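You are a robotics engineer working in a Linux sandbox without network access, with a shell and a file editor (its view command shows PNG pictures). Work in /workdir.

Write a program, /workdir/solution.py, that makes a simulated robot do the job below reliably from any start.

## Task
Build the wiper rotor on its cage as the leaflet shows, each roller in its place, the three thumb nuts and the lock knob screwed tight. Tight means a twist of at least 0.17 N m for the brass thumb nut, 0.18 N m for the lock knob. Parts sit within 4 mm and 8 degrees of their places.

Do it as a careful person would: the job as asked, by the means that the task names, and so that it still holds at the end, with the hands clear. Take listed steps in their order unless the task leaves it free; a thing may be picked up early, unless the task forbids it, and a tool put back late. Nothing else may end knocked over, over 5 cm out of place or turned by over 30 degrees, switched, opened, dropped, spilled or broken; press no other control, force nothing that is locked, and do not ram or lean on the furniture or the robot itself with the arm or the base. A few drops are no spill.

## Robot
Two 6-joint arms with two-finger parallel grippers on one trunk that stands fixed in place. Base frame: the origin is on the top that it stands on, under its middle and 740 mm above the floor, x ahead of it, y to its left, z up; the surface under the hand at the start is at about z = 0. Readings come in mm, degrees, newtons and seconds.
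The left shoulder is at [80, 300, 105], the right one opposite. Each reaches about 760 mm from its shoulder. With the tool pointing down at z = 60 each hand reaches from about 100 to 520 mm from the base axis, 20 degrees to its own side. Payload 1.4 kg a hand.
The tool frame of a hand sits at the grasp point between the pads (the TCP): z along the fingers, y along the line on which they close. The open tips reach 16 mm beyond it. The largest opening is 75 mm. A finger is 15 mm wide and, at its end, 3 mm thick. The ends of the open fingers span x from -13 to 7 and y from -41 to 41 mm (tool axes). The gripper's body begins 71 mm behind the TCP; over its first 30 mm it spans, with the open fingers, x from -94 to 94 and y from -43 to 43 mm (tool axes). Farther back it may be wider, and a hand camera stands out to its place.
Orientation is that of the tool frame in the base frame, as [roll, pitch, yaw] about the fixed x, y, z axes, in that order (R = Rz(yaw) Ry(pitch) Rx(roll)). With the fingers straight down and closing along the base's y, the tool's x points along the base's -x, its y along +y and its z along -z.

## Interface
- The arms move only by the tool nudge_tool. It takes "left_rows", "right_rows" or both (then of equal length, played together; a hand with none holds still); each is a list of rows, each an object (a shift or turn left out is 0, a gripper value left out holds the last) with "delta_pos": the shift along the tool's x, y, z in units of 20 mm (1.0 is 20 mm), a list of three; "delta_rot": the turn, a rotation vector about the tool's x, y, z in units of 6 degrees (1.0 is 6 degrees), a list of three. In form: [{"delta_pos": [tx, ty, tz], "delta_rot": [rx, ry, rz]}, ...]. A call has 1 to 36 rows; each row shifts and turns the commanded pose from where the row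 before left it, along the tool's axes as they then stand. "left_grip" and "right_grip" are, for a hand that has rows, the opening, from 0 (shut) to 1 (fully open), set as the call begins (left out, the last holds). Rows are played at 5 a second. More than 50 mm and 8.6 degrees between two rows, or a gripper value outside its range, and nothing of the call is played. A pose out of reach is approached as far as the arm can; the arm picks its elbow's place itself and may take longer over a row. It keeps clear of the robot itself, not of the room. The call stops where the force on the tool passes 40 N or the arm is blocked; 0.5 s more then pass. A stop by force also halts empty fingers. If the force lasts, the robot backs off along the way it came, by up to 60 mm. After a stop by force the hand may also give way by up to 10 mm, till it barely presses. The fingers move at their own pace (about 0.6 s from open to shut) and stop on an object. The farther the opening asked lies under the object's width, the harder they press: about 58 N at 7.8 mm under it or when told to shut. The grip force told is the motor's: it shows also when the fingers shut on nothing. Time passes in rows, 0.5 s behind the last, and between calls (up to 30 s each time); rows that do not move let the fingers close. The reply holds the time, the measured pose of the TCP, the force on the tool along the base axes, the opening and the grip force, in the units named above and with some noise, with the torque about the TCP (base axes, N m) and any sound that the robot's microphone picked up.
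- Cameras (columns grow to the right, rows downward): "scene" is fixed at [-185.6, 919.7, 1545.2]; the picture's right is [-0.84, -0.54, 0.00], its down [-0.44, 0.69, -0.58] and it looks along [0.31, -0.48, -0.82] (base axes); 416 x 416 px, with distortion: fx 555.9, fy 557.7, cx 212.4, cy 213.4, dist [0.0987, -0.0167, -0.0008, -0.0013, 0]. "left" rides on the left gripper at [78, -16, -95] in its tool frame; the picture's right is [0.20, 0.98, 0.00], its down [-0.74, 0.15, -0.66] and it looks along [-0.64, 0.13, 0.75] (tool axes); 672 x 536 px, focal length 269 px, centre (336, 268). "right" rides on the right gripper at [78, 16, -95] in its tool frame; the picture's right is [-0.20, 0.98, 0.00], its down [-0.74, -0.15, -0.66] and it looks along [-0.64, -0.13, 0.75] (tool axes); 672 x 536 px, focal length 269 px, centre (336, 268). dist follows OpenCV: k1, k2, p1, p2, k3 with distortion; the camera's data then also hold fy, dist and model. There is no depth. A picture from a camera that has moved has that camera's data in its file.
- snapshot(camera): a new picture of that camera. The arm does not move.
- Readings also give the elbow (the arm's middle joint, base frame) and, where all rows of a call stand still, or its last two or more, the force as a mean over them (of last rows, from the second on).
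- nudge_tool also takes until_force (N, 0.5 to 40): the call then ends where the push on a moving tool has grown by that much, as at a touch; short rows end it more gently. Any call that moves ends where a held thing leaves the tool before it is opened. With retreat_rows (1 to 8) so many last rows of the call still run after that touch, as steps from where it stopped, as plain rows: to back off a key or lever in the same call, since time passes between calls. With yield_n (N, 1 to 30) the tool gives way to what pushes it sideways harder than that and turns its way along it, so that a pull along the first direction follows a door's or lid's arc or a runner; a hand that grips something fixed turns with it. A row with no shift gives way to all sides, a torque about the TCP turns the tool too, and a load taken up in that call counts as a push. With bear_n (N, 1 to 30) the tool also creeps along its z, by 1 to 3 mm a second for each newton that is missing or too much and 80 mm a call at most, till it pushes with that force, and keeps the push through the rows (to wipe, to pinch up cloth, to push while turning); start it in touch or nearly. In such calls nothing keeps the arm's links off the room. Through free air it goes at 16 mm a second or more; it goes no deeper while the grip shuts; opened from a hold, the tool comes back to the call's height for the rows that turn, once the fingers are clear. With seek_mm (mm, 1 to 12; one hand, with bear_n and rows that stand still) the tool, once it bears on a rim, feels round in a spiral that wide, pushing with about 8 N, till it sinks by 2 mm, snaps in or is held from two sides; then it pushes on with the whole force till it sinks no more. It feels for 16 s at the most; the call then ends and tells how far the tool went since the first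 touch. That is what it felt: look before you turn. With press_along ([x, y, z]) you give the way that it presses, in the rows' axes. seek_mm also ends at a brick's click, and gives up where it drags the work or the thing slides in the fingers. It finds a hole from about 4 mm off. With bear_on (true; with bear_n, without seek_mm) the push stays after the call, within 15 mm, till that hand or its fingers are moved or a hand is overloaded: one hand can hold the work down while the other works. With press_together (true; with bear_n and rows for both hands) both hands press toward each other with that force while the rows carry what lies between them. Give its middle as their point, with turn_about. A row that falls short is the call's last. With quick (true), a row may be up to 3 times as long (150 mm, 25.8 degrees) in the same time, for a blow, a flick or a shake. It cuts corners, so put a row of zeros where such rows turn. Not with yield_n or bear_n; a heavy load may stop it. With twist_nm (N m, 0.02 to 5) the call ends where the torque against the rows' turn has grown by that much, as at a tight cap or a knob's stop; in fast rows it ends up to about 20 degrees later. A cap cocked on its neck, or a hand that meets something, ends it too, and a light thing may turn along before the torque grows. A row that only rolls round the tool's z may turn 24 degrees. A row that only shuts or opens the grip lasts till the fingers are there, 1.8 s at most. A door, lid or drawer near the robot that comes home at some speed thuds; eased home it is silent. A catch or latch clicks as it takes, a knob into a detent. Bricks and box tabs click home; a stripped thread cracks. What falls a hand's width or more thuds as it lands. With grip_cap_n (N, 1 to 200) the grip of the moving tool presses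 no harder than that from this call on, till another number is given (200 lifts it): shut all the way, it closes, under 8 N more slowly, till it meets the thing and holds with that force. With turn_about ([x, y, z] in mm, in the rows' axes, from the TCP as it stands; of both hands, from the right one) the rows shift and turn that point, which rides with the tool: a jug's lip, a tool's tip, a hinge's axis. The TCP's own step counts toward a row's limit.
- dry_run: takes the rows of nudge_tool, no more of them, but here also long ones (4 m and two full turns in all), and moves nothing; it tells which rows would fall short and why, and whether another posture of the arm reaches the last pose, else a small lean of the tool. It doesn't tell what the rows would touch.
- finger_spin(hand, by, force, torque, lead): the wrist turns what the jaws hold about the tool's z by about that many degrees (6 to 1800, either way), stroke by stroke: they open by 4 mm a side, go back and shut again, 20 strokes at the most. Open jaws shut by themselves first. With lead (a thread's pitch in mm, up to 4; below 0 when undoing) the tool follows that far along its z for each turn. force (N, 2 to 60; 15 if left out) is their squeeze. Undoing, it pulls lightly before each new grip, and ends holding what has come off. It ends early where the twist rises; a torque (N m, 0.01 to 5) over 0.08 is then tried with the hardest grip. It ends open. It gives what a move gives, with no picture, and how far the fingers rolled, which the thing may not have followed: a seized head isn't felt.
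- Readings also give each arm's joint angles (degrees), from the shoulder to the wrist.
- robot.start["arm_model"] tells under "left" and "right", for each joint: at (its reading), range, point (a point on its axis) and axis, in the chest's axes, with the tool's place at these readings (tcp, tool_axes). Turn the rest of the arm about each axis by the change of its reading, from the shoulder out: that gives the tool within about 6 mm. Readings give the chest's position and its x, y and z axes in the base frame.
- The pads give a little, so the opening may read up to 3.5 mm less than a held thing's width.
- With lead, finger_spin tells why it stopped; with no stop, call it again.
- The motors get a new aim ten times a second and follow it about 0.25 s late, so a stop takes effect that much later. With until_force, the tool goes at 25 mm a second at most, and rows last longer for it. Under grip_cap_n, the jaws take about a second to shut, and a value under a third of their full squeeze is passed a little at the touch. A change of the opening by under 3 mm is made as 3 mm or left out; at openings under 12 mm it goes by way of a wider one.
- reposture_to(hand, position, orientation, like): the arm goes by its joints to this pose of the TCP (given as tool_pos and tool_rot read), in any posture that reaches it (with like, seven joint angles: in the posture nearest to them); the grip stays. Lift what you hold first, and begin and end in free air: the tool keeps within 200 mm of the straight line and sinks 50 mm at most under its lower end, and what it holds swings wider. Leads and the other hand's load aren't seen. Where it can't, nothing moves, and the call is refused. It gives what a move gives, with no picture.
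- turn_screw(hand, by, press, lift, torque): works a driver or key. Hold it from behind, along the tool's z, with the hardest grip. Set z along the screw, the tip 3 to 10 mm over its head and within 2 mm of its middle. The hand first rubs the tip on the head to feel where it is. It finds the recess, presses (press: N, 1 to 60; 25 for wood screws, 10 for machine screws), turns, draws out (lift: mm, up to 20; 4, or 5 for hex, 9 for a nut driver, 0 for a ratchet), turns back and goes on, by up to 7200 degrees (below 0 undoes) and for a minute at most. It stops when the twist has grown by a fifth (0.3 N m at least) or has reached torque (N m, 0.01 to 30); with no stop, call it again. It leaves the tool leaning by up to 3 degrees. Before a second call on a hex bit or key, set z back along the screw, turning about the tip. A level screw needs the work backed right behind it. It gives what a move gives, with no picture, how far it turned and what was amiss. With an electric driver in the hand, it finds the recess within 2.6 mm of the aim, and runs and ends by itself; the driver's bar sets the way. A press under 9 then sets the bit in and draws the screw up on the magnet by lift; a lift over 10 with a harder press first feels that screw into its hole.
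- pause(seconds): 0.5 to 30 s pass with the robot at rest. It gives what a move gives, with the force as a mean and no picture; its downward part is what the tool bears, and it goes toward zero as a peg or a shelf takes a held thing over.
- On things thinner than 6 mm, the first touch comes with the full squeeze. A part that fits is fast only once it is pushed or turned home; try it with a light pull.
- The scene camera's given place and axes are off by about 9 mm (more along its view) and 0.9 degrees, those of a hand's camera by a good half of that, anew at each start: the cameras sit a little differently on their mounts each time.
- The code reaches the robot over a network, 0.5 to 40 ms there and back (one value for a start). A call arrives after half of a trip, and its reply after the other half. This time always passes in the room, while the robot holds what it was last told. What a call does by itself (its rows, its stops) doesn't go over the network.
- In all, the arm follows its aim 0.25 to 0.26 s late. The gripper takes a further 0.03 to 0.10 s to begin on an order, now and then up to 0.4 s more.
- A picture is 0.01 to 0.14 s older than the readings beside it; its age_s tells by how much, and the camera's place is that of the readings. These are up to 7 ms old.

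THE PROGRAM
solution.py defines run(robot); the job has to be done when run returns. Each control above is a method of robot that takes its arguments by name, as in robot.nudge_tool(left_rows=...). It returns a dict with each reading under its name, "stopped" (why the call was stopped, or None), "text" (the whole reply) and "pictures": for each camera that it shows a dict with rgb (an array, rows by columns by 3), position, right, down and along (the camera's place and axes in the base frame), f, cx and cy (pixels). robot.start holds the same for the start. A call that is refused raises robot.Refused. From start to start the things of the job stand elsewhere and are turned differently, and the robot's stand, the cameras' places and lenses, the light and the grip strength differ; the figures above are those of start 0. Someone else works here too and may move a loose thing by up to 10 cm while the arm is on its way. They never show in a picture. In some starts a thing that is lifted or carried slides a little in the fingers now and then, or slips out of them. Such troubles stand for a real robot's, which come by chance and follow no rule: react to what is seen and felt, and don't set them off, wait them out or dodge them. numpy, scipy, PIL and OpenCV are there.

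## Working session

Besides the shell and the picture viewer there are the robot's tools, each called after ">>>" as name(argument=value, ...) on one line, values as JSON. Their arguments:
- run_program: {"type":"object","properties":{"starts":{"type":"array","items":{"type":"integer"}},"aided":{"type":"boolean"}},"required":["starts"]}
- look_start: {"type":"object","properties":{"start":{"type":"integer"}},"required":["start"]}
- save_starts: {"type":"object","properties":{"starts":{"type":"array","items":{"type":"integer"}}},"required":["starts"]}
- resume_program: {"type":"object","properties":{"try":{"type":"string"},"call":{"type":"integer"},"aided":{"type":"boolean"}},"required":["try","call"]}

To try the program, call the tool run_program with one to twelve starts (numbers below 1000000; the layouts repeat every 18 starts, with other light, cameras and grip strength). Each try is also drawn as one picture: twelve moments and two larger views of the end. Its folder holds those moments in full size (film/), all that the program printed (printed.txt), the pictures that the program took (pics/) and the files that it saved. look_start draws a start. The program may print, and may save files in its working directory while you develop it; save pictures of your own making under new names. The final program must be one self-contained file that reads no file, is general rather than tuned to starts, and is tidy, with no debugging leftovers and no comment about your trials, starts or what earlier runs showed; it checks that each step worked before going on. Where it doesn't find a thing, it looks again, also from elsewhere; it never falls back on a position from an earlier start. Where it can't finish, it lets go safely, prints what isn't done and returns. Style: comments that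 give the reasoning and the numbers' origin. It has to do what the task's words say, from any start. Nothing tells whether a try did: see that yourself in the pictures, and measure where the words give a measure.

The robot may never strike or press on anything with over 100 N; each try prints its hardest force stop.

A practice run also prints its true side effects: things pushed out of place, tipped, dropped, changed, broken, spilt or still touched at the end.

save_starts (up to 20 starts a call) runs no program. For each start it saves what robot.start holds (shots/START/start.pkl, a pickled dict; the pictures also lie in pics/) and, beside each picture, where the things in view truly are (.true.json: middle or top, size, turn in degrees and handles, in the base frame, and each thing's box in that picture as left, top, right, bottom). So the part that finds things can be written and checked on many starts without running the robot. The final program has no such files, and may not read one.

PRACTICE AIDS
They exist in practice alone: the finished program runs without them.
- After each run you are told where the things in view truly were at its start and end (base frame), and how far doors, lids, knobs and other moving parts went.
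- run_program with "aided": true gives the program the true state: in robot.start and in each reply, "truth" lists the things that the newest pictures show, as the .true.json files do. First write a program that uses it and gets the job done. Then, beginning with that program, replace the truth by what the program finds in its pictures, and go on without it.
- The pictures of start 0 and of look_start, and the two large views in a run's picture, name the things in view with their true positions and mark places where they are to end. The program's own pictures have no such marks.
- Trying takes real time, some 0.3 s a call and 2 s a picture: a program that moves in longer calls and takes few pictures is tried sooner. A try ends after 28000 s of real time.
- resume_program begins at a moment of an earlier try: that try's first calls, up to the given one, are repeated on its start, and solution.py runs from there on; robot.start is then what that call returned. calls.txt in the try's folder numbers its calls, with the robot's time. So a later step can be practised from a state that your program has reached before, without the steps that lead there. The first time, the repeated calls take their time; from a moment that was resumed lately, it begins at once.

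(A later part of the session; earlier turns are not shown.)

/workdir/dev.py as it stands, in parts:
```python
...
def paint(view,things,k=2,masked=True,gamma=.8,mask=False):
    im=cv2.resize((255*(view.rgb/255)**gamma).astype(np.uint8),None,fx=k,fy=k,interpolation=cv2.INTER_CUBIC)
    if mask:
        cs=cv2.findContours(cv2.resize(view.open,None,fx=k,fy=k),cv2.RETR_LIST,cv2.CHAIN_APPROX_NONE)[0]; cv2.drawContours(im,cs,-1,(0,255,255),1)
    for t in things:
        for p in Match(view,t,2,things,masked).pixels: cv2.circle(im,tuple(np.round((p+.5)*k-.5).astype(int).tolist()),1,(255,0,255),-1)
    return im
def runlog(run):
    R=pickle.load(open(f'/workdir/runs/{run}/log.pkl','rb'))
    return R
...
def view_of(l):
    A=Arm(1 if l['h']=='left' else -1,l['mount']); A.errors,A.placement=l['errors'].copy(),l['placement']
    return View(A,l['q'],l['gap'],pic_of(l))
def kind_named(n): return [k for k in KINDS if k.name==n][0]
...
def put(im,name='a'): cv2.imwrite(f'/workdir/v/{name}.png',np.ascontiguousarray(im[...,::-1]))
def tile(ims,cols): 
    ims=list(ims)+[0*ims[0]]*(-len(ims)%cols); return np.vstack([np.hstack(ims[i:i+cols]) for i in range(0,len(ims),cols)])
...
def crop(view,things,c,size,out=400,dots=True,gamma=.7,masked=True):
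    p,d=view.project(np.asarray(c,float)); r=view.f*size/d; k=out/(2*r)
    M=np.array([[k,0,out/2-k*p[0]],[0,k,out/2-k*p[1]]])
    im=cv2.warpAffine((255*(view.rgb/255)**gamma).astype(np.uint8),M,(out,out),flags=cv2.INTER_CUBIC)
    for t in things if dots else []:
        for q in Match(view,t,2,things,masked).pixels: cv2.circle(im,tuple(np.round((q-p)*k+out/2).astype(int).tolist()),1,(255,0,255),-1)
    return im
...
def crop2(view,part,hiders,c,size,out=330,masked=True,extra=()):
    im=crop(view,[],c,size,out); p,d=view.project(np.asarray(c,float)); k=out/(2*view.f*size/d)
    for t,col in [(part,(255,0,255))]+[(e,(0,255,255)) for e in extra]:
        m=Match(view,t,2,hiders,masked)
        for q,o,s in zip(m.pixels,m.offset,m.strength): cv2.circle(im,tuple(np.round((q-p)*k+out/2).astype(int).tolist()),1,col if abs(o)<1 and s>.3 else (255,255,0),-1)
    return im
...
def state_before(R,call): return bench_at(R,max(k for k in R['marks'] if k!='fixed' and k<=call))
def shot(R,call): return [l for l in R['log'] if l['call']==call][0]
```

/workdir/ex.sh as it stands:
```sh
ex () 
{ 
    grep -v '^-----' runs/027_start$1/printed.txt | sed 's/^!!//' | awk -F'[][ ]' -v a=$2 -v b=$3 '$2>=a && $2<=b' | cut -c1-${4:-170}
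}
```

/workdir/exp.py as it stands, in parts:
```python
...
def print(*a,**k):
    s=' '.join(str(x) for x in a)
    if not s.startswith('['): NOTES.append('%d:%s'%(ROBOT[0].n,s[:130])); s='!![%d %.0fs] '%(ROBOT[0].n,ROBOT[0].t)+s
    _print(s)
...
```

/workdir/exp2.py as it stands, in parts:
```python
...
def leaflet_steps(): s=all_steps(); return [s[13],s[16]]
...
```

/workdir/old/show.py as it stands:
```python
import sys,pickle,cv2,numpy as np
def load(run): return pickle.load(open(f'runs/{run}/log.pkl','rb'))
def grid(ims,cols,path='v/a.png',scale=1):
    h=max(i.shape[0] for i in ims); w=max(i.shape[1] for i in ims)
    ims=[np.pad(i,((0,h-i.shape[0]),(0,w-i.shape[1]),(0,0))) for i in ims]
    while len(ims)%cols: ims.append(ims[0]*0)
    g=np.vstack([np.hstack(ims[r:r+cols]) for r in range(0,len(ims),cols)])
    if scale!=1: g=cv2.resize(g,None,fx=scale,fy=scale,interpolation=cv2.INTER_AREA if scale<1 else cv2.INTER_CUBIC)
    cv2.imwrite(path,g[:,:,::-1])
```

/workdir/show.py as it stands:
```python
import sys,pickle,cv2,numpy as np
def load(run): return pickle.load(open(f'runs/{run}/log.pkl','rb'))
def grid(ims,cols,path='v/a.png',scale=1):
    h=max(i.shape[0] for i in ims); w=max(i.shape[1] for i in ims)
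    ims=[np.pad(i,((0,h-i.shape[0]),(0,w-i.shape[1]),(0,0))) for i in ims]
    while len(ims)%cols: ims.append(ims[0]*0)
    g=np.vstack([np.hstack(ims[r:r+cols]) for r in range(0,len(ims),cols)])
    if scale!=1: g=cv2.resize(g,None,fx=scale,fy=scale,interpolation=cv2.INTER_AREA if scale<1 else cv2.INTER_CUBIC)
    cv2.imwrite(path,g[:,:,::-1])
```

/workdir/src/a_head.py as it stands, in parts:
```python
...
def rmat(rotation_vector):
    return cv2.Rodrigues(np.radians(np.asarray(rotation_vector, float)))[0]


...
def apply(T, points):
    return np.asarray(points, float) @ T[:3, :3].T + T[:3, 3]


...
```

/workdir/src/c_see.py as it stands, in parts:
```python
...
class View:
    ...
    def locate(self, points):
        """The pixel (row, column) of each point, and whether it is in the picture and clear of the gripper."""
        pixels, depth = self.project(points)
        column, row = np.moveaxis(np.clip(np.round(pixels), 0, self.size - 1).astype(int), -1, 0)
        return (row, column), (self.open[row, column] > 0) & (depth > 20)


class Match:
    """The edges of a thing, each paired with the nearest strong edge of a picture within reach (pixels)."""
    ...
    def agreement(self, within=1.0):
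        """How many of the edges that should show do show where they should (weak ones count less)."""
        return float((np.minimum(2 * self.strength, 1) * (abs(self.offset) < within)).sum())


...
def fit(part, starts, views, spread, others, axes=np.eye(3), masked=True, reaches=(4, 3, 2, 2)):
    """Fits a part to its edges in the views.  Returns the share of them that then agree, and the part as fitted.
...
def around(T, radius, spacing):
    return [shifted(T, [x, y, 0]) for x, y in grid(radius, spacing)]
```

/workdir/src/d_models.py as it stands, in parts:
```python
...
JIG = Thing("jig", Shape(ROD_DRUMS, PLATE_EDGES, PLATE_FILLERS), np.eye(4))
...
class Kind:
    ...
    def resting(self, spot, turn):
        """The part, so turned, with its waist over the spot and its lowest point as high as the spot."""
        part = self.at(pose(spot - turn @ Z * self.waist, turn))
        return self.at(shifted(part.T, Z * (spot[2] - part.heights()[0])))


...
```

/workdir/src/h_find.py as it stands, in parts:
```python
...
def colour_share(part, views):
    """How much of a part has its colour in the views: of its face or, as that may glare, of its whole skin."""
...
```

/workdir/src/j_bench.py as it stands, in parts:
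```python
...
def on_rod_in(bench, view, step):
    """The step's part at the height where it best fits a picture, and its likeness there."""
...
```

View /workdir/v/a.png

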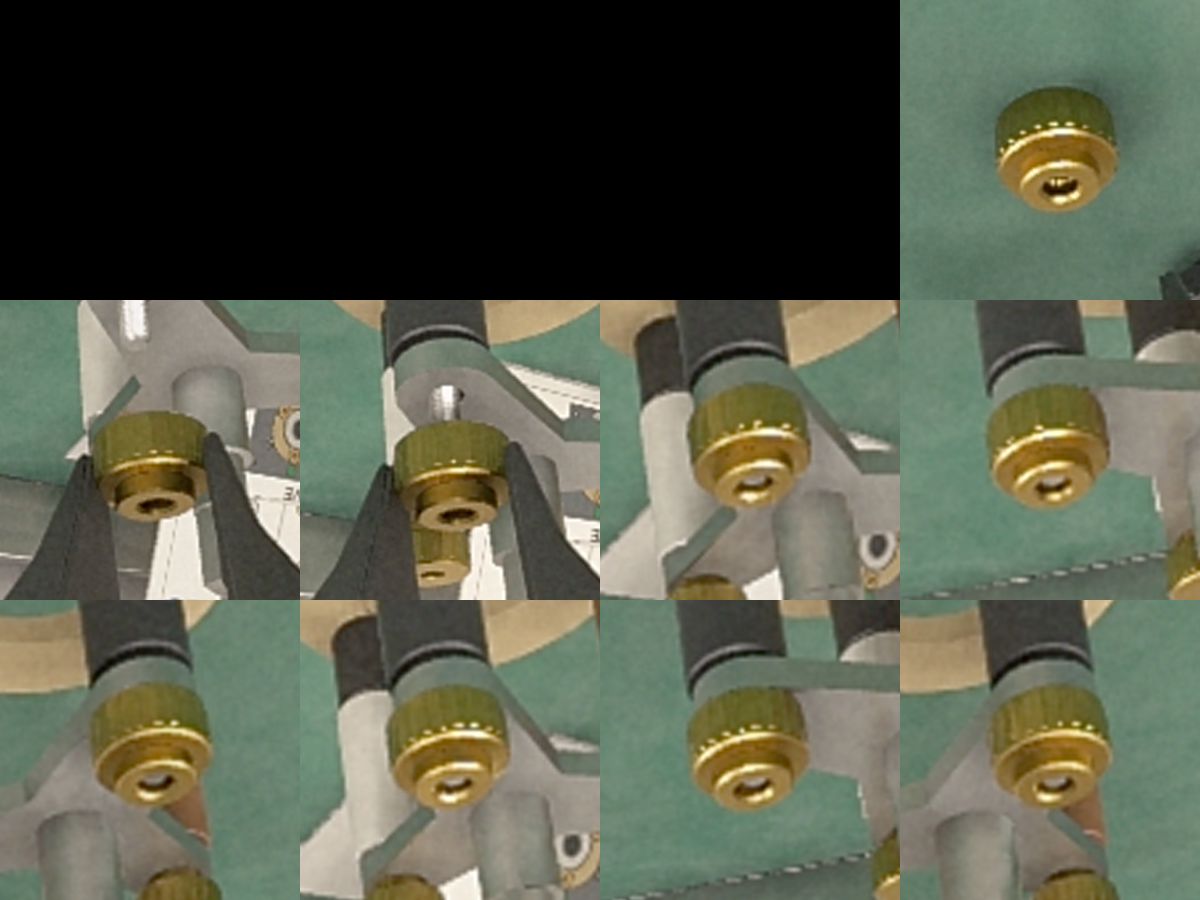

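```bash
cd /workdir; . ex.sh; ex 45 226 345 150; echo; ex 45 583 600;  ex 45 725 790 130
```

```text
[226 562s] Trouble with the long roller in layer 3 of the yellow rod: TEST DROP at [323. 109. 234.]
[228 567s] seen 0.06 39.67
[230 571s] seen 0.1 69.41
[232 576s] seen 0.54 67.76
[232 576s] the long roller in layer 3 of the yellow rod has hung up 68 mm too high
[232 576s] way right -9.88 36.11 0.89 [364.19 -97.67 157.76] None
[234 585s] pick fit long roller 0.55 0.6 [-6.2   7.72  0.28 -0.   -0.    0.58]
[234 585s] Trouble with the long roller in layer 3 of the yellow rod: it is no longer where it was
[236 588s] seen 0.22 37.64
[238 593s] seen -0.04 36.88
[240 598s] seen 0.5 48.11
[242 602s] way left -3.73 36.0 0.0 [464.83 231.61   0.92] None
[245 620s] pick fit long roller 0.85 1.0 [ 1.52 -0.34 -0.16  0.   -0.   -0.  ]
[248 625s] shut 18.3 [-0.86 -0.4  -1.65] [-0.37  0.58  0.61] None
[251 634s] gauge 0.84 0.84 [-0.18  1.41  1.47  0.96 -0.2  -0.01] [-0.15 -0.55  0.28 -0.01 -0.04  0.04]
[253 638s] lower -12.0 [ -0.02   0.26 -11.58  -0.1   -0.1    0.14] [ 0.4 -1.1  0.9]
[254 640s] lower -12.0 [ -0.16  -0.9  -10.97  -0.26  -0.22   0.14] [ 1.1 -1.3  1. ]
[255 641s] lowest 1.48 13.08 [ 0.7 -1.  -0.8]
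[259 647s] seen 0.83 0.99
[259 647s] MARK the medium roller in layer 4 of the red rod
[259 647s] way left 4.52 30.0 0.0 [362.38 223.12   0.56] None
[261 652s] pick fit medium roller 0.96 1.0 [ 2.46 -0.58 -0.14 -0.   -0.   -0.  ]
[264 658s] shut 18.3 [ 0.21 -0.72  0.36] [-0.75  0.41  0.68] None
[267 666s] gauge 0.82 0.82 [-0.55  1.27  1.97 -0.   -0.09 -0.  ] [ 0.04 -0.64  0.09  0.05  0.05  0.11]
[270 672s] lower -12.0 [  0.57   0.2  -12.47  -0.23   0.2    0.06] [ 1.4 -2.4  1.9]
[271 673s] lower -12.0 [  0.76  -0.46 -11.47   0.12  -0.33   0.1 ] [ 1.2 -0.7  1. ]
[272 674s] lowest 1.47 0.0 [ 0.7 -0.5  0.9]
[276 680s] seen 0.84 0.71
[276 680s] MARK the long roller in layer 4 of the green rod
[276 680s] way right -22.6 30.0 90.0 [ 381.43 -205.09   10.2 ] (array([ 267.12, -557.22,    1.91]), 11.000050057740244)
[279 694s] pick fit long roller 0.86 0.89 [5.19 1.38 0.09 0.   0.   0.56]
[282 699s] shut 7.8 [3.62 0.74 2.14] [ 0.42 -0.06  1.82] None
[284 702s] Trouble with the long roller in layer 4 of the green rod: the fingers missed it
[288 711s] way right -21.84 30.0 90.0 [ 382.39 -201.93   10.97] (array([ 267.12, -557.22,    1.91]), 10.999690660255864)
[290 723s] pick fit long roller 0.87 0.93 [ 3.57 -1.97  0.06 -0.    0.   -0.63]
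[293 728s] shut 8.0 [4.54 0.62 1.55] [ 1.77 -0.61  0.31] None
[295 731s] Trouble with the long roller in layer 4 of the green rod: the fingers missed it
[299 740s] way right -22.03 40.0 90.0 [ 383.97 -260.18   10.61] (array([ 270., -560.,    0.]), 0.00013797098354500253)
[301 751s] pick fit long roller 0.72 0.97 [ 2.02 -0.3   0.34 -0.    0.    0.18]
[304 757s] shut 8.3 [ 5.15 -0.39  2.03] [ 1.97 -1.11  1.76] None
[306 760s] Trouble with the long roller in layer 4 of the green rod: the fingers missed it
[310 771s] way right -14.05 45.0 90.0 [ 385.34 -231.37    9.49] (array([ 268.39, -560.03,    0.77]), 4.400053694634383)
[312 784s] pick fit long roller 0.66 0.94 [-0.49  5.32  0.42  0.   -0.    0.34]
[315 790s] shut 7.7 [ 5.31 -0.37  0.73] [ 1.98 -0.9   1.26] None
[317 792s] Trouble with the long roller in layer 4 of the green rod: the fingers missed it
[321 800s] way right -15.38 45.0 90.0 [ 385.72 -260.87    9.3 ] (array([ 268.39, -560.03,    0.77]), 4.399860184402875)
[323 811s] pick fit long roller 0.7 1.0 [-1.24  5.05  0.81 -0.   -0.    0.66]
[326 817s] shut 7.8 [6.   0.56 0.54] [ 2.41 -0.42  0.61] None
[328 820s] Trouble with the long roller in layer 4 of the green rod: the fingers missed it

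[583 1410s] Trouble with the thumb nut on the red rod: TEST DROP at [280. -47. 173.]
[585 1413s] seen -0.05 5.99
[587 1417s] seen -0.05 -6.85
[590 1429s] seen 0.08 5.75
[592 1433s] way left -0.63 30.0 0.0 [279.97 -39.75  -0.08] None
[595 1458s] pick fit thumb nut 0.88 0.88 [-1.53  2.17 -0.65  0.   -0.   -0.  ]
[598 1463s] shut 20.7 [-0.73  0.69  0.89] [ 0.27 -0.31  1.29] None
[726 1796s] shut 20.7 [-0.01 -0.13  0.65] [0.1  0.47 0.17] None
[731 1818s] gauge 0.92 0.92 [-0.75 -0.75  1.43  0.19 -0.63 -0.  ] [ 0.29  0.37 -0.38  0.08  0.06 -0.09]
[733 1822s] lower -10.5 [ 1.14  1.08  2.4   1.4  -1.8   0.05] [ 0.6 -0.6  5.8]
[735 1828s] lower -10.5 [ 2.14  1.08  2.17  1.49 -2.09 -0.21] [0.3 0.6 5.9]
[737 1833s] lower -10.5 [ 2.94  2.1   2.17  1.56 -2.04 -0.25] [-0.4  0.7  5.3]
[739 1839s] lower -10.5 [ 3.58  3.08  1.97  1.47 -2.21 -0.26] [ 0.8 -0.3  4.2]
[742 1848s] gauge 0.92 0.92 [-0.84 -0.18  0.67  0.18  1.29 -0.01] [ 0.54  0.04 -0.81  0.12  0.02 -0.13]
[745 1854s] lower -10.5 [ 0.47  0.13  1.95  1.26 -1.33 -0.25] [-0.4 -0.5  4.9]
[747 1859s] lower -10.5 [ 2.13  0.1   1.58  1.29 -1.43 -0.25] [-2.  -0.1  6.6]
[749 1865s] lower -10.5 [ 2.31  2.32  2.1   1.61 -1.84 -0.25] [0.  0.3 4.6]
[751 1870s] lower -10.5 [ 5.18  3.3   2.    1.69 -2.34 -0.41] [-0.4  0.6  4.8]
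[754 1878s] gauge 0.91 0.91 [-0.54 -0.11  0.82 -0.85  0.03 -0.  ] [-0.02  0.32 -0.5   0.    0.07 -0.09]
[756 1882s] lower -10.5 [-0.16  1.25  2.22  1.29 -1.26  0.14] [-0.1 -0.8  4.6]
[758 1887s] lower -10.5 [ 0.58  2.44  2.02  1.2  -1.43  0.13] [-0.2 -0.8  4.8]
[760 1892s] lower -10.5 [ 1.69  3.01  2.46  1.55 -1.8   0.09] [1.  0.1 5.7]
[762 1898s] lower -10.5 [ 4.3   2.71  2.06  1.39 -2.02 -0.17] [0.7 0.6 5.2]
[765 1908s] gauge 0.92 0.92 [-0.88 -0.23  0.94 -0.1   0.54  0.01] [ 0.34  0.1  -0.53  0.13  0.12 -0.11]
[767 1911s] lower -10.5 [ 0.34  0.7   2.44  1.02 -1.14 -0.2 ] [-0.7  0.   4. ]
[769 1917s] lower -10.5 [ 2.6   2.06  2.59  1.37 -1.65 -0.29] [ 1.6 -0.6  5. ]
[771 1922s] lower -10.5 [ 2.05  2.88  2.26  1.34 -1.55 -0.19] [-1.1  0.1  3.9]
[773 1928s] lower -10.5 [ 4.    3.97  2.62  1.77 -2.03 -0.33] [1.3 1.3 4.5]
[774 1930s] Trouble with the thumb nut on the red rod: it would not go on
[776 1940s] set down (np.float64(1.483772539446378), np.float64(15.39177875109675)) [0.1 1.1 4.4]
[780 1949s] seen 0.29 -7.17
[783 1960s] seen 0.28 -7.26
[785 1964s] seen 0.22 -1.72
```

```bash
cd /workdir; . ex.sh; ex 43 628 730 170 | grep -v seen; ex 43 730 969 150 | grep way
```

```text
[628 1683s] Trouble with the spreader disc on the shaft: TEST DROP at [ 332. -170.  291.]
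[645 1737s] way left -7.69 45.0 180.0 [ 163.26 -291.15   13.48] (array([190.,  60.,  13.]), 179.99968731479956)
[651 1782s] pick fit spreader disc 0.75 0.88 [-0.9  -1.81 -0.07  0.    0.   -0.  ]
[655 1787s] shut 53.5 [-0.86  1.01 -1.21] [-0.14  0.67  0.04] None
[659 1798s] set down (np.float64(1.5374129375792676), np.float64(14.842133668816004)) [-1.   0.7  0.7]
[670 1828s] way left 2.95 30.0 180.0 [189.97  61.25  14.7 ] (array([330.,  60.,  13.]), 179.99912215750982)
[675 1852s] pick fit spreader disc 0.95 0.9 [ 0.43 -0.13 -0.44 -0.   -0.    0.  ]
[679 1858s] shut 55.0 [-0.08 -0.76  1.3 ] [-0.51  0.66  1.1 ] None
[682 1865s] set down (np.float64(0.5547486513124296), np.float64(13.664566195497597)) [-2.4  1.9  4.2]
[693 1895s] way left 2.76 30.0 180.0 [328.44  60.07  14.02] (array([190.,  60.,  13.]), 179.99908508602633)
[696 1920s] pick fit spreader disc 0.95 0.91 [ 0.13 -0.49  0.1  -0.   -0.    0.  ]
[699 1925s] shut 55.0 [ 0.38 -0.46  0.26] [-0.2   0.4   0.38] None
[703 1933s] set down (np.float64(1.4256074170088266), np.float64(14.617755486817023)) [-0.7  3.9  5.9]
[714 1963s] way left 2.95 30.0 180.0 [189.16  62.17  14.  ] (array([330.,  60.,  13.]), 179.9989548889874)
[719 1989s] pick fit spreader disc 0.84 0.9 [ 1.67 -2.1  -0.24 -0.    0.   -0.  ]
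[723 1994s] shut 55.0 [-0.37 -0.59  0.97] [ 0.43 -0.49  0.66] None
[726 2002s] set down (np.float64(-0.14433182060267175), np.float64(13.03056776367688)) [-1.7  1.4  2.1]
[737 2032s] way left 2.75 30.0 180.0 [327.88  61.63  13.79] (array([190.,  60.,  13.]), 179.99898509150344)
[758 2101s] way left 2.96 30.0 180.0 [188.23  62.6   13.39] (array([330.,  60.,  13.]), 179.99943267014237)
[781 2168s] way left 2.75 30.0 180.0 [328.67  60.66  14.07] (array([190.,  60.,  13.]), 179.99909936592013)
[802 2236s] way left 2.96 30.0 180.0 [188.65  61.8   13.93] (array([330.,  60.,  13.]), 179.99918920582058)
[825 2305s] way left 2.75 30.0 180.0 [328.69  61.15  13.72] (array([190.,  60.,  13.]), 179.9990787101895)
[846 2372s] way left 2.97 30.0 180.0 [187.81  61.29  13.4 ] (array([310.,  60.,  13.]), 179.99974206425654)
[869 2439s] way left 2.86 30.0 180.0 [307.26  61.04  14.75] (array([190.,  40.,  13.]), 179.9987649598333)
[889 2506s] way left 2.93 30.0 180.0 [188.7   40.65  13.93] (array([310.,  60.,  13.]), 179.99883898272955)
[909 2574s] way left 2.85 30.0 180.0 [308.91  60.62  14.44] (array([190.,  40.,  13.]), 179.99924128675838)
[929 2641s] way left 2.93 30.0 180.0 [188.9   40.45  14.19] (array([310.,  60.,  13.]), 179.99912775081305)
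[949 2708s] way left 2.85 30.0 180.0 [309.15  61.1   14.05] (array([190.,  40.,  13.]), 179.99924138043673)
```

```bash
cd /workdir; . ex.sh; ex 41 436 570 150 | grep -v seen; export OMP_NUM_THREADS=1; cat > t1.py <<'E'
from dev import *
R=runlog('027_start45'); b=state_before(R,280); ims=[]
for l in R['log']:
    if l['call'] in (279,290,301,312,323):
        v=view_of(l); T=[(t['centre'],t['tilt'],t['yaw']) for t in l['truth'] if 'long' in t['name'] and t['centre'][2]<15]; print(l['call'],T, l['gap'])
        ims.append(cv2.resize(paint(v,[],1),None,fx=.75,fy=.75))
R=runlog('027_start41')
for l in R['log']:
    if l['call'] in range(534,566) and l['gap']<70 and l['gap']>25:
        v=view_of(l); T=[(t['centre'],t['tilt'],t['yaw']) for t in l['truth'] if 'long' in t['name'] and t['centre'][2]<15]; print(l['call'],T, l['gap'])
        ims.append(cv2.resize(paint(v,[],1),None,fx=.75,fy=.75))
put(tile(ims[:12],3))
E
python3 t1.py
```

```text
[437 1150s] pick fit long roller 0.52 0.9 [-3.01 -3.36  0.36 -0.   -0.    2.81]
[437 1150s] Trouble with the long roller in layer 4 of the green rod: it is no longer where it was
[442 1166s] way right -13.43 45.0 90.0 [376.17 -25.51   8.87] (array([250.35, -41.57,   0.77]), 4.399652557366033)
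[444 1176s] pick fit long roller 0.54 0.71 [ 1.1   6.38  0.28 -0.    0.   -0.17]
[444 1176s] Trouble with the long roller in layer 4 of the green rod: it is no longer where it was
[448 1185s] way left -10.42 30.0 90.0 [372.43 -85.5    9.97] (array([275.81, 555.48,  10.  ]), 89.9998646520766)
[451 1211s] pick fit long roller 0.9 0.9 [-3.02  1.64  0.08 -0.    0.    0.88]
[454 1217s] shut 0.0 [-0.89 -1.26 -0.1 ] [-0.03 -0.19 -0.26] None
[456 1220s] Trouble with the long roller in layer 4 of the green rod: the fingers missed it
[460 1227s] way right -26.24 35.0 90.0 [373.33 -80.33   9.58] (array([249.13, -41.36,   0.77]), 4.400194171449834)
[463 1244s] pick fit long roller 0.75 0.94 [ 2.25 -0.77 -0.02 -0.    0.   -0.36]
[466 1250s] shut 8.1 [4.67 1.4  2.97] [ 2.07 -1.03  0.47] None
[468 1252s] Trouble with the long roller in layer 4 of the green rod: the fingers missed it
[472 1262s] way left -10.89 30.0 90.0 [374.24 -43.05   9.92] (array([275.81, 555.48,  10.  ]), 89.99976279322183)
[475 1291s] pick fit long roller 0.8 0.94 [-3.29 -5.76  0.4  -0.   -0.    0.69]
[478 1297s] shut 0.0 [-0.69 -1.39  0.99] [-0.54  0.54 -0.15] None
[480 1300s] Trouble with the long roller in layer 4 of the green rod: the fingers missed it
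[484 1307s] way left -12.03 45.0 90.0 [419.33 -37.74   8.76] (array([288.39, 540.07,   0.77]), 4.400320793392395)
[486 1318s] pick fit long roller 0.53 0.72 [-4.23 -3.14 -0.   -0.   -0.   -2.26]
[486 1318s] Trouble with the long roller in layer 4 of the green rod: it is no longer where it was
[490 1328s] way left -10.24 25.0 90.0 [433.75 -29.47   9.08] (array([275.81, 555.48,  10.  ]), 89.99995785796891)
[492 1347s] pick fit long roller 0.52 0.95 [-4.62 -0.72 -0.47  0.    0.    1.27]
[495 1352s] shut 0.0 [ 1.06 -0.85  8.98] [-0.36  0.31  2.46] None
[497 1355s] Trouble with the long roller in layer 4 of the green rod: the fingers missed it
[501 1362s] way left -8.9 30.0 90.0 [375.14 -28.5   10.05] (array([275.81, 555.48,  10.  ]), 89.9999998557069)
[503 1375s] pick fit long roller 0.78 0.89 [-3.19 -1.72  0.13 -0.   -0.   -0.07]
[506 1381s] shut 0.0 [-0.42 -0.98  2.17] [ 0.14 -0.22  0.14] None
[508 1384s] Trouble with the long roller in layer 4 of the green rod: the fingers missed it
[512 1392s] way left -14.03 45.0 90.0 [405.07 -33.22   9.89] (array([288.39, 540.07,   0.77]), 4.400020445529805)
[514 1403s] pick fit long roller 0.44 0.83 [-0.15 -9.89  0.04  0.   -0.    0.11]
[514 1403s] Trouble with the long roller in layer 4 of the green rod: it is no longer where it was
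[519 1420s] Trouble with the long roller in layer 4 of the green rod: no hand can get at it
[521 1427s] way right -23.78 30.0 90.0 [435.21 -44.4   10.5 ] (array([267.05, -62.71,   1.91]), 10.999607580973397)
[523 1441s] pick fit long roller 0.69 0.74 [ 4.63  6.2  -0.02  0.    0.   -0.24]
[526 1446s] shut 19.8 [ 0.09 -0.18  1.7 ] [-0.81 -0.38  1.38] None
[528 1451s] Trouble with the long roller in layer 4 of the green rod: the right arm was stopped: stopped in row 9 (right hand): the held thing left th
[532 1459s] Trouble with the long roller in layer 4 of the green rod: no hand can get at it
[534 1467s] way right -25.59 30.0 90.0 [373.96 -64.87  10.28] (array([247.85, -43.38,   1.91]), 10.999911092289038)
[536 1480s] pick fit long roller 0.72 0.96 [ 2.47  4.05 -0.03 -0.    0.   -0.34]
[539 1485s] shut 8.1 [4.7  0.36 2.11] [ 1.48 -0.33  1.14] None
[541 1488s] Trouble with the long roller in layer 4 of the green rod: the fingers missed it
[545 1498s] way right -24.13 30.0 90.0 [373.42 -49.89  10.92] (array([247.85, -43.38,   1.91]), 10.999737839455378)
[547 1510s] pick fit long roller 0.68 0.97 [ 1.97  5.62 -0.02 -0.   -0.    0.38]
[550 1516s] shut 8.1 [5.88 1.65 1.63] [ 1.74 -1.09  0.39] None
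[552 1519s] Trouble with the long roller in layer 4 of the green rod: the fingers missed it
[556 1529s] Trouble with the long roller in layer 4 of the green rod: no hand can get at it
[558 1535s] way right -22.16 40.0 90.0 [425.99 -89.99   9.71] (array([270., -60.,   0.]), 0.00016694058596577636)
[560 1549s] pick fit long roller 0.61 0.78 [ 7.33  4.9   0.17  0.   -0.    0.4 ]
[563 1554s] shut 7.8 [-0.79  0.93  3.49] [-0.02 -0.78  2.24] None
[565 1557s] Trouble with the long roller in layer 4 of the green rod: the fingers missed it
[569 1568s] Gave up: the long roller in layer 4 of the green rod could not be mounted.  Not done: the long roller in layer 4 of the green rod; the sho
279 [] 33.0
290 [] 32.9
301 [] 33.0
312 [] 33.2
323 [] 32.8
536 [([189.0, 494.0, 9.0], 90, -51.0)] 32.9
543 [([189.0, 494.0, 9.0], 90, -51.0)] 32.9
545 [([189.0, 494.0, 9.0], 90, -51.0)] 32.9
547 [([189.0, 494.0, 9.0], 90, -51.0)] 32.9
554 [([189.0, 494.0, 9.0], 90, -51.0)] 32.9
556 [([189.0, 494.0, 9.0], 90, -51.0)] 32.9
558 [([189.0, 494.0, 9.0], 90, -51.0)] 32.9
560 [([189.0, 494.0, 9.0], 90, -51.0)] 32.9
```

View /workdir/v/a.png

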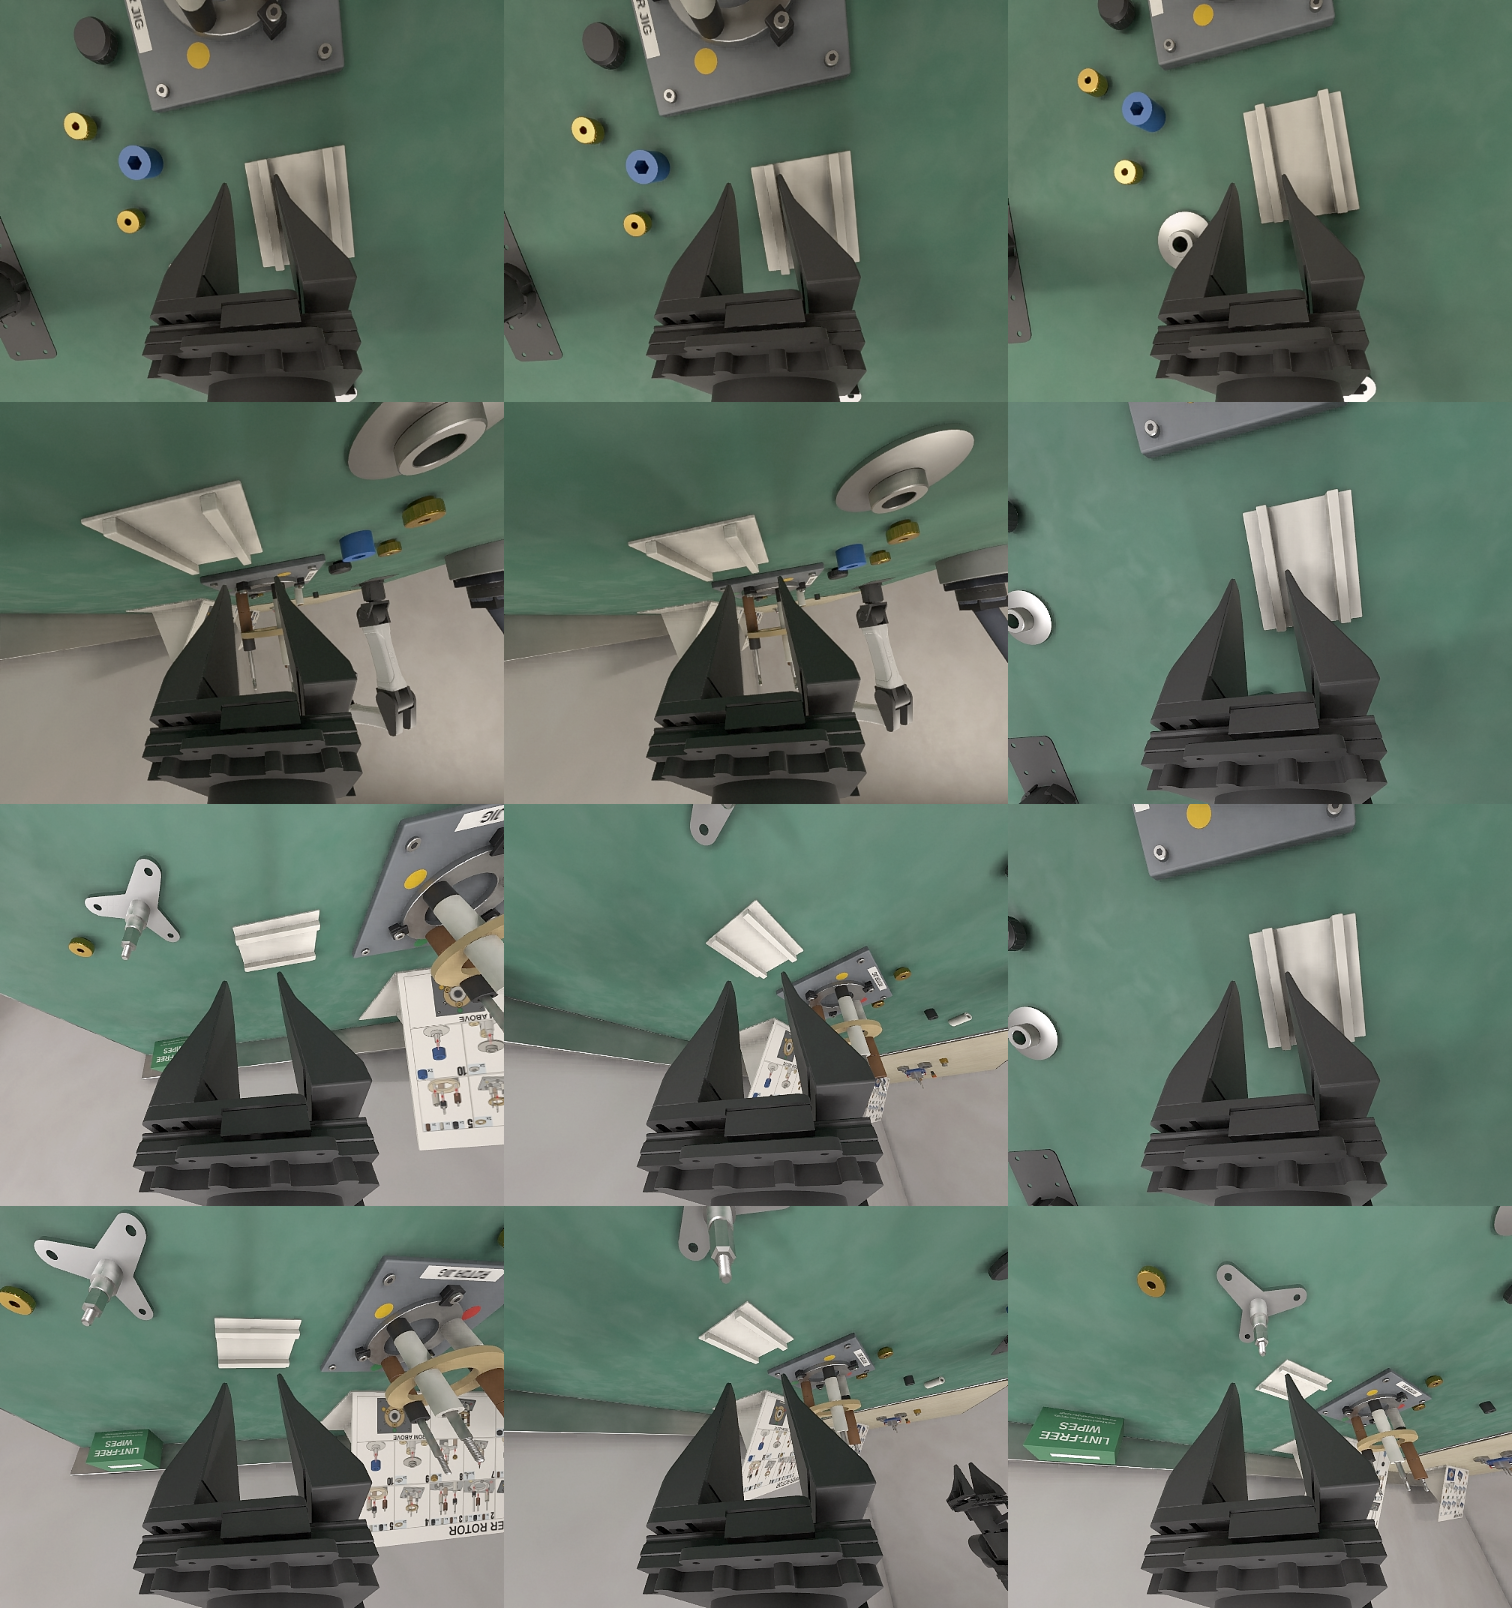

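```bash
cd /workdir; . ex.sh; ex 41 301 392 120 | grep -v way| head -42; ex 40 719 835 150 | grep -v seen; export OMP_NUM_THREADS=1; cat > t1.py <<'E'
from dev import *
import dev
dev.LOG_=lambda *a:None
R=runlog('027_start41'); b=state_before(R,302); ims=[]; step=[s for s in leaflet_steps() if 'layer 3 of the yellow' in s.name][0]
for l in R['log']:
    if l['call'] in (303,305,307,309,315,324):
        v=view_of(l); s,p=on_rod_in(b,v,step); print(l['call'],s,colour_share(p,[v]),p.at)
        ims.append(crop2(v,p,[JIG]+b.mounted,p.middle,45,300))
ims=(ims+[0*ims[0]]*5)[:5]
R=runlog('027_start40'); b=state_before(R,720); w=apply(b.base,[283,-61,14])
for l in R['log']:
    if 719<l['call']<835:
        v=view_of(l)
        if v.locate(w[None])[1][0] and len(ims)<20: ims.append(crop(v,[],w,45,300)); print(l['call'],round(np.linalg.norm(v.eye-w)),[(t['centre'],t['tilt']) for t in l['truth'] if 'disc' in t['name']],end='; ')
put(tile(ims,5))
E
python3 t1.py
```

```text
[301 744s] Trouble with the long roller in layer 3 of the yellow rod: the left arm was stopped: stopped in row 8 (left h
[303 748s] seen 0.09 6.93
[305 753s] seen 0.14 42.5
[307 757s] seen 0.56 70.11
[307 757s] the long roller in layer 3 of the yellow rod has hung up 70 mm too high
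[309 768s] pick fit long roller 0.24 0.07 [-2.9  -6.07  0.06  0.   -0.   -0.03]
[309 768s] Trouble with the long roller in layer 3 of the yellow rod: it is no longer where it was
[311 771s] seen 0.13 72.18
[313 776s] seen 0.13 82.02
[315 781s] seen 0.59 67.42
[315 781s] the long roller in layer 3 of the yellow rod has hung up 67 mm too high
[317 792s] pick fit long roller 0.22 0.08 [-5.68 -6.09 -0.26 -0.    0.    0.03]
[317 792s] Trouble with the long roller in layer 3 of the yellow rod: it is no longer where it was
[319 796s] seen 0.52 57.67
[321 800s] seen 0.12 82.09
[324 812s] seen 0.19 77.01
[324 812s] the long roller in layer 3 of the yellow rod has hung up 58 mm too high
[327 828s] pick fit long roller 0.27 0.1 [ 1.26  7.63 -0.1  -0.    0.    0.97]
[327 828s] Trouble with the long roller in layer 3 of the yellow rod: it is no longer where it was
[329 832s] seen 0.15 82.77
[331 836s] seen 0.1 77.4
[333 840s] seen 0.61 67.52
[333 840s] the long roller in layer 3 of the yellow rod has hung up 68 mm too high
[335 850s] pick fit long roller 0.52 0.77 [ 7.22  8.41 -0.38  0.   -0.   -0.04]
[335 850s] Trouble with the long roller in layer 3 of the yellow rod: it is no longer where it was
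[337 855s] seen 0.62 65.17
[339 859s] seen 0.17 71.9
[341 863s] seen 0.11 82.47
[341 863s] the long roller in layer 3 of the yellow rod has hung up 65 mm too high
[343 873s] pick fit long roller 0.29 0.1 [ 1.03  6.5   0.49  0.   -0.   -0.14]
[343 873s] Trouble with the long roller in layer 3 of the yellow rod: it is no longer where it was
[345 877s] seen 0.14 84.96
[347 881s] seen 0.44 85.0
[350 894s] seen 0.19 76.82
[354 914s] pick fit long roller 1.0 0.93 [ 0.24  3.91  0.18 -0.   -0.    1.53]
[357 919s] shut 17.4 [-1.07 -1.36 -0.64] [-0.45 -0.29  0.34] None
[360 929s] set down (np.float64(-0.9162897611914652), np.float64(42.58311979547018)) [-0.5 -0.7  1.6]
[364 939s] seen 0.66 80.33
[364 939s] the long roller in layer 3 of the yellow rod has hung up 80 mm too high
[367 957s] pick fit long roller 0.22 0.26 [-8.24  0.09 -0.23  0.   -0.   -0.07]
[367 957s] Trouble with the long roller in layer 3 of the yellow rod: it is no longer where it was
[369 960s] seen 0.13 82.65
[719 1900s] Trouble with the spreader disc on the shaft: TEST DROP at [293. -64. 216.]
[754 2001s] way right 2.93 30.0 180.0 [ -99.84 -726.17   13.76] (array([190.,   0.,  13.]), 179.99970912995664)
[757 2017s] pick fit spreader disc 0.47 1.0 [ 6.21  7.65 -0.48  0.    0.    0.  ]
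[757 2017s] Trouble with the spreader disc on the shaft: it is no longer where it was
[769 2058s] Trouble with the spreader disc on the shaft: no hand can get at it
[779 2096s] way right 0.58 30.0 180.0 [  96.06 -684.32   12.97] (array([190.,   0.,  13.]), 179.99979079061168)
[781 2108s] pick fit spreader disc 0.15 0.43 [-6.07 -6.28  0.13  0.    0.    0.  ]
[781 2108s] Trouble with the spreader disc on the shaft: it is no longer where it was
[807 2176s] way left -7.99 30.0 180.0 [286.51 -62.2   11.81] (array([190.,  20.,  13.]), 179.99951669925792)
[810 2217s] pick fit spreader disc 0.52 0.85 [-5.68  1.32 -0.07  0.    0.    0.  ]
[810 2217s] Trouble with the spreader disc on the shaft: it is no longer where it was
[821 2248s] way right -18.6 50.0 0.0 [287.82 -58.53   0.68] None
[823 2258s] pick fit spreader disc 0.42 0.92 [ 6.87 -4.23  0.52  0.    0.    0.  ]
[823 2258s] Trouble with the spreader disc on the shaft: it is no longer where it was
[830 2279s] the spreader disc on the shaft has hung up 40 mm too high
[830 2279s] way right 0.14 40.03 0.11 [377.11 -71.34 224.74] (array([190.,   0.,   0.]), 0.00011459347208369784)
[833 2305s] pick fit spreader disc 0.35 0.72 [-9.67  0.45 -0.37  0.   -0.   -0.12]
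[833 2305s] Trouble with the spreader disc on the shaft: it is no longer where it was
303 0.08670700535648962 0.3556701030927835 [-19.85 -34.54  96.93]
305 0.13584178443528339 0.9318181818181818 [-19.99 -34.62 132.5 ]
307 0.5600978873757756 1.0 [-19.88 -34.79 160.11]
309 0.0011251520753739475 0.010309278350515464 [-20.1  -34.77  91.73]
315 0.593399862304063 0.8695652173913043 [-20.16 -34.42 157.42]
324 0.19000770568847664 0.4375 [-20.27 -34.54 167.01]
728 234 [([283.0, -61.0, 14.0], 15)]; 730 261 [([283.0, -61.0, 14.0], 15)]; 732 237 [([283.0, -61.0, 14.0], 15)]; 735 284 [([283.0, -61.0, 14.0], 15)]; 737 254 [([283.0, -61.0, 14.0], 15)]; 739 245 [([283.0, -61.0, 14.0], 15)]; 746 602 [([283.0, -61.0, 14.0], 15)]; 748 521 [([283.0, -61.0, 14.0], 15)]; 750 454 [([283.0, -61.0, 14.0], 15)]; 752 423 [([283.0, -61.0, 14.0], 15)]; 801 550 [([283.0, -61.0, 14.0], 15)]; 803 475 [([283.0, -61.0, 14.0], 15)]; 805 429 [([283.0, -61.0, 14.0], 15)]; 807 433 [([283.0, -61.0, 14.0], 15)]; 810 140 [([283.0, -61.0, 14.0], 15)]; 
```

View /workdir/v/a.png

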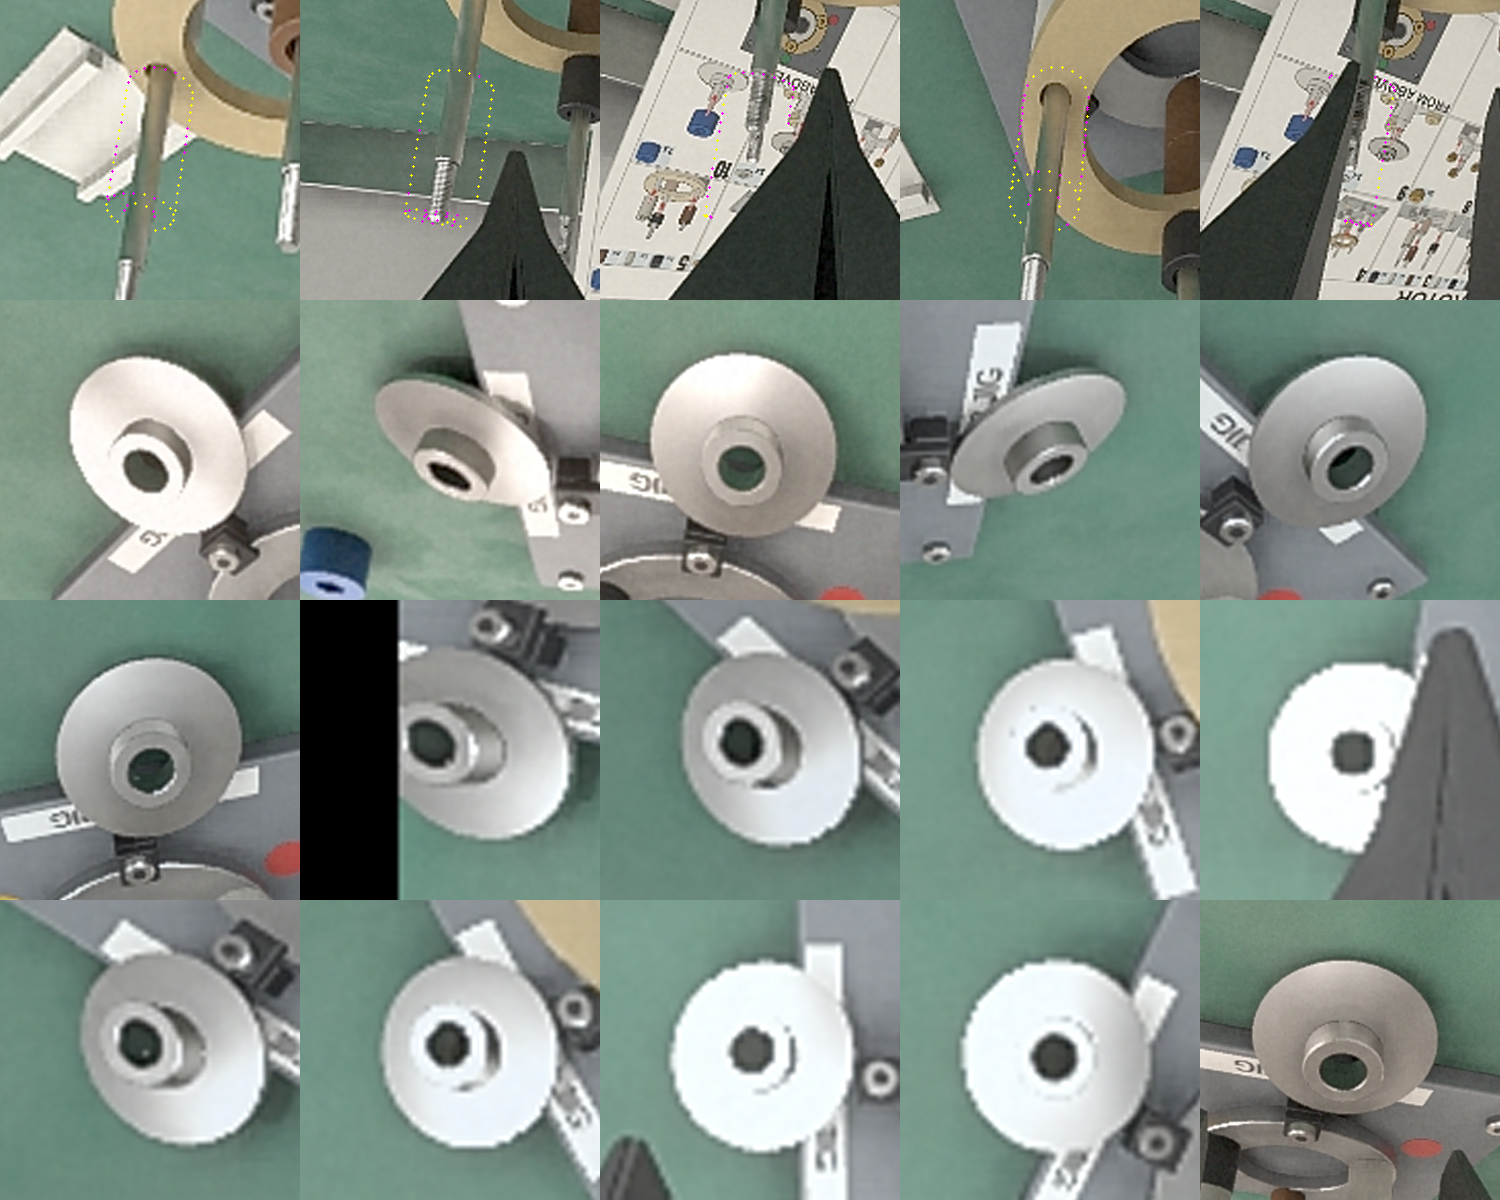

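```bash
cd /workdir; export OMP_NUM_THREADS=1; cat > picks.py <<'E'
from dev import *
import re
def pick_events(run):
    "(call of the close picture, kind, tilt, place in base frame)"
    out=[]; way=None
    for line in open(f'runs/{run}/printed.txt'):
        m=re.match(r'\[(\d+) \S+\] way (\w+) \S+ \S+ (\S+) \[(.*?)\]',line)
        if m: way=(float(m[3]),np.array(m[4].split(),float))
        m=re.match(r'\[(\d+) \S+\] pick fit (\w+ \w+) (\S+)',line)
        if m and way: out.append((int(m[1]),kind_named(m[2]),way[0],way[1],float(m[3])))
    return out
E
cat > t1.py <<'E'
from picks import *
def evidence(part,view,others):
    m=Match(view,part,2,others); return 2*m.agreement()-len(m.offset), len(m.offset)
for run in sorted(os.listdir('runs')):
    if run<'024' or run[:3] in('025','026'): continue
    R=runlog(run); out=[]
    for call,kind,tilt,at,sh in pick_events(run):
        if 180 not in kind.tilts or 20<tilt<160 or sh<.55: continue
        b=state_before(R,call); v=view_of(shot(R,call)); w=apply(b.base,at)*[1,1,0]; res=[]
        for t in (0,180):
            p=kind.resting(w,rmat(X*t)); s,p=fit(p,around(p.T,10,2),[v],[5,5,.7,.01,.01,5],[JIG]+b.mounted,reaches=(5,4,3,2,2)); res.append((round(s,2),)+evidence(p,v,[JIG]+b.mounted))
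        out.append('%s%d %.2f/%.2f e %d/%d'%(kind.name[-4:],call,res[0][0],res[1][0],res[0][1],res[1][1]))
    print(run[4:],' | '.join(out[:7]))
E
python3 t1.py
```

```text
start36  nut318 0.96/0.57 e 46/9 |  nut448 0.78/0.57 e 31/9 |  nut518 0.88/0.70 e 40/33 |  nut534 0.98/0.48 e 49/-4 | disc603 0.86/0.40 e 99/-17 | knob640 0.79/0.42 e 41/-16
start37  nut324 0.96/0.55 e 49/4
start44  nut337 0.86/0.53 e 38/3 |  nut479 0.94/0.48 e 45/-1 |  nut546 0.94/0.49 e 41/0 | disc647 0.91/0.35 e 102/-27 | knob684 0.84/0.26 e 46/-37
start47  nut313 0.81/0.48 e 29/-2 |  nut429 0.88/0.47 e 39/-4 |  nut509 0.83/0.49 e 34/-2 | disc1166 0.85/0.37 e 90/-16 | knob1202 0.74/0.48 e 36/-2 | knob1219 0.70/0.28 e 28/-40
start48  nut359 0.94/0.53 e 43/2 |  nut458 0.91/0.51 e 41/1 |  nut522 0.98/0.56 e 48/6 | disc594 0.95/0.53 e 119/3 | disc611 0.80/0.51 e 77/-1 | knob660 0.93/0.53 e 60/1 | knob676 0.85/0.38 e 48/-22
start49  nut307 0.89/0.57 e 39/8 |  nut405 0.91/0.49 e 43/5 |  nut469 0.90/0.56 e 42/2 |  nut484 0.88/0.54 e 37/-5 | disc551 0.92/0.48 e 108/-3 | disc567 0.88/0.43 e 96/-5 | knob604 0.81/0.38 e 44/-30
start50  nut311 0.91/0.51 e 40/1 |  nut473 0.91/0.50 e 42/-2
start53  nut328 0.86/0.49 e 38/-2 |  nut445 0.90/0.51 e 39/0 |  nut528 0.83/0.55 e 42/3 |  nut544 0.77/0.62 e 24/15 |  nut559 0.90/0.51 e 43/0 | disc627 0.87/0.39 e 96/-16 | knob664 0.74/0.40 e 31/-18
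start38  nut371 0.94/0.56 e 41/0 |  nut425 0.95/0.56 e 44/2 |  nut533 0.96/0.59 e 47/9
start39  nut353 0.93/0.55 e 45/8 |  nut499 0.94/0.56 e 45/12 |  nut518 0.96/0.56 e 48/7 |  nut599 0.92/0.55 e 45/0 |  nut620 0.88/0.79 e 39/36
start40  nut385 0.92/0.55 e 42/5 |  nut549 0.96/0.61 e 47/7 |  nut566 0.86/0.60 e 40/10 |  nut640 0.91/0.49 e 43/-2 | disc712 0.95/0.39 e 115/-15
start41 
start42  nut342 0.90/0.51 e 40/0 |  nut359 0.84/0.50 e 36/0 |  nut507 0.93/0.46 e 44/-9 |  nut586 0.77/0.51 e 24/-4 |  nut605 0.88/0.52 e 39/4 | disc676 0.87/0.45 e 98/-9 | knob716 0.93/0.43 e 59/-13
start43  nut379 0.88/0.49 e 39/-1 |  nut478 0.81/0.47 e 33/-9 |  nut552 0.89/0.38 e 41/-21 | disc621 0.91/0.37 e 109/-18 | disc651 0.18/0.75 e -77/36 | disc675 0.27/0.82 e -60/44 | disc696 0.28/0.86 e -58/46
start45  nut404 0.92/0.49 e 41/0 |  nut576 0.88/0.50 e 37/0 |  nut595 0.86/0.73 e 37/31 |  nut722 0.92/0.51 e 43/-2 |  nut824 0.93/0.54 e 40/0 |  nut925 0.95/0.51 e 47/1 |  nut1027 0.93/0.51 e 40/4
start46  nut408 0.82/0.53 e 31/4 |  nut524 0.95/0.57 e 43/7 |  nut599 0.83/0.50 e 34/-2 | disc664 0.85/0.48 e 92/-3 | knob714 0.86/0.35 e 50/-21 | knob729 0.80/0.46 e 41/-9
```

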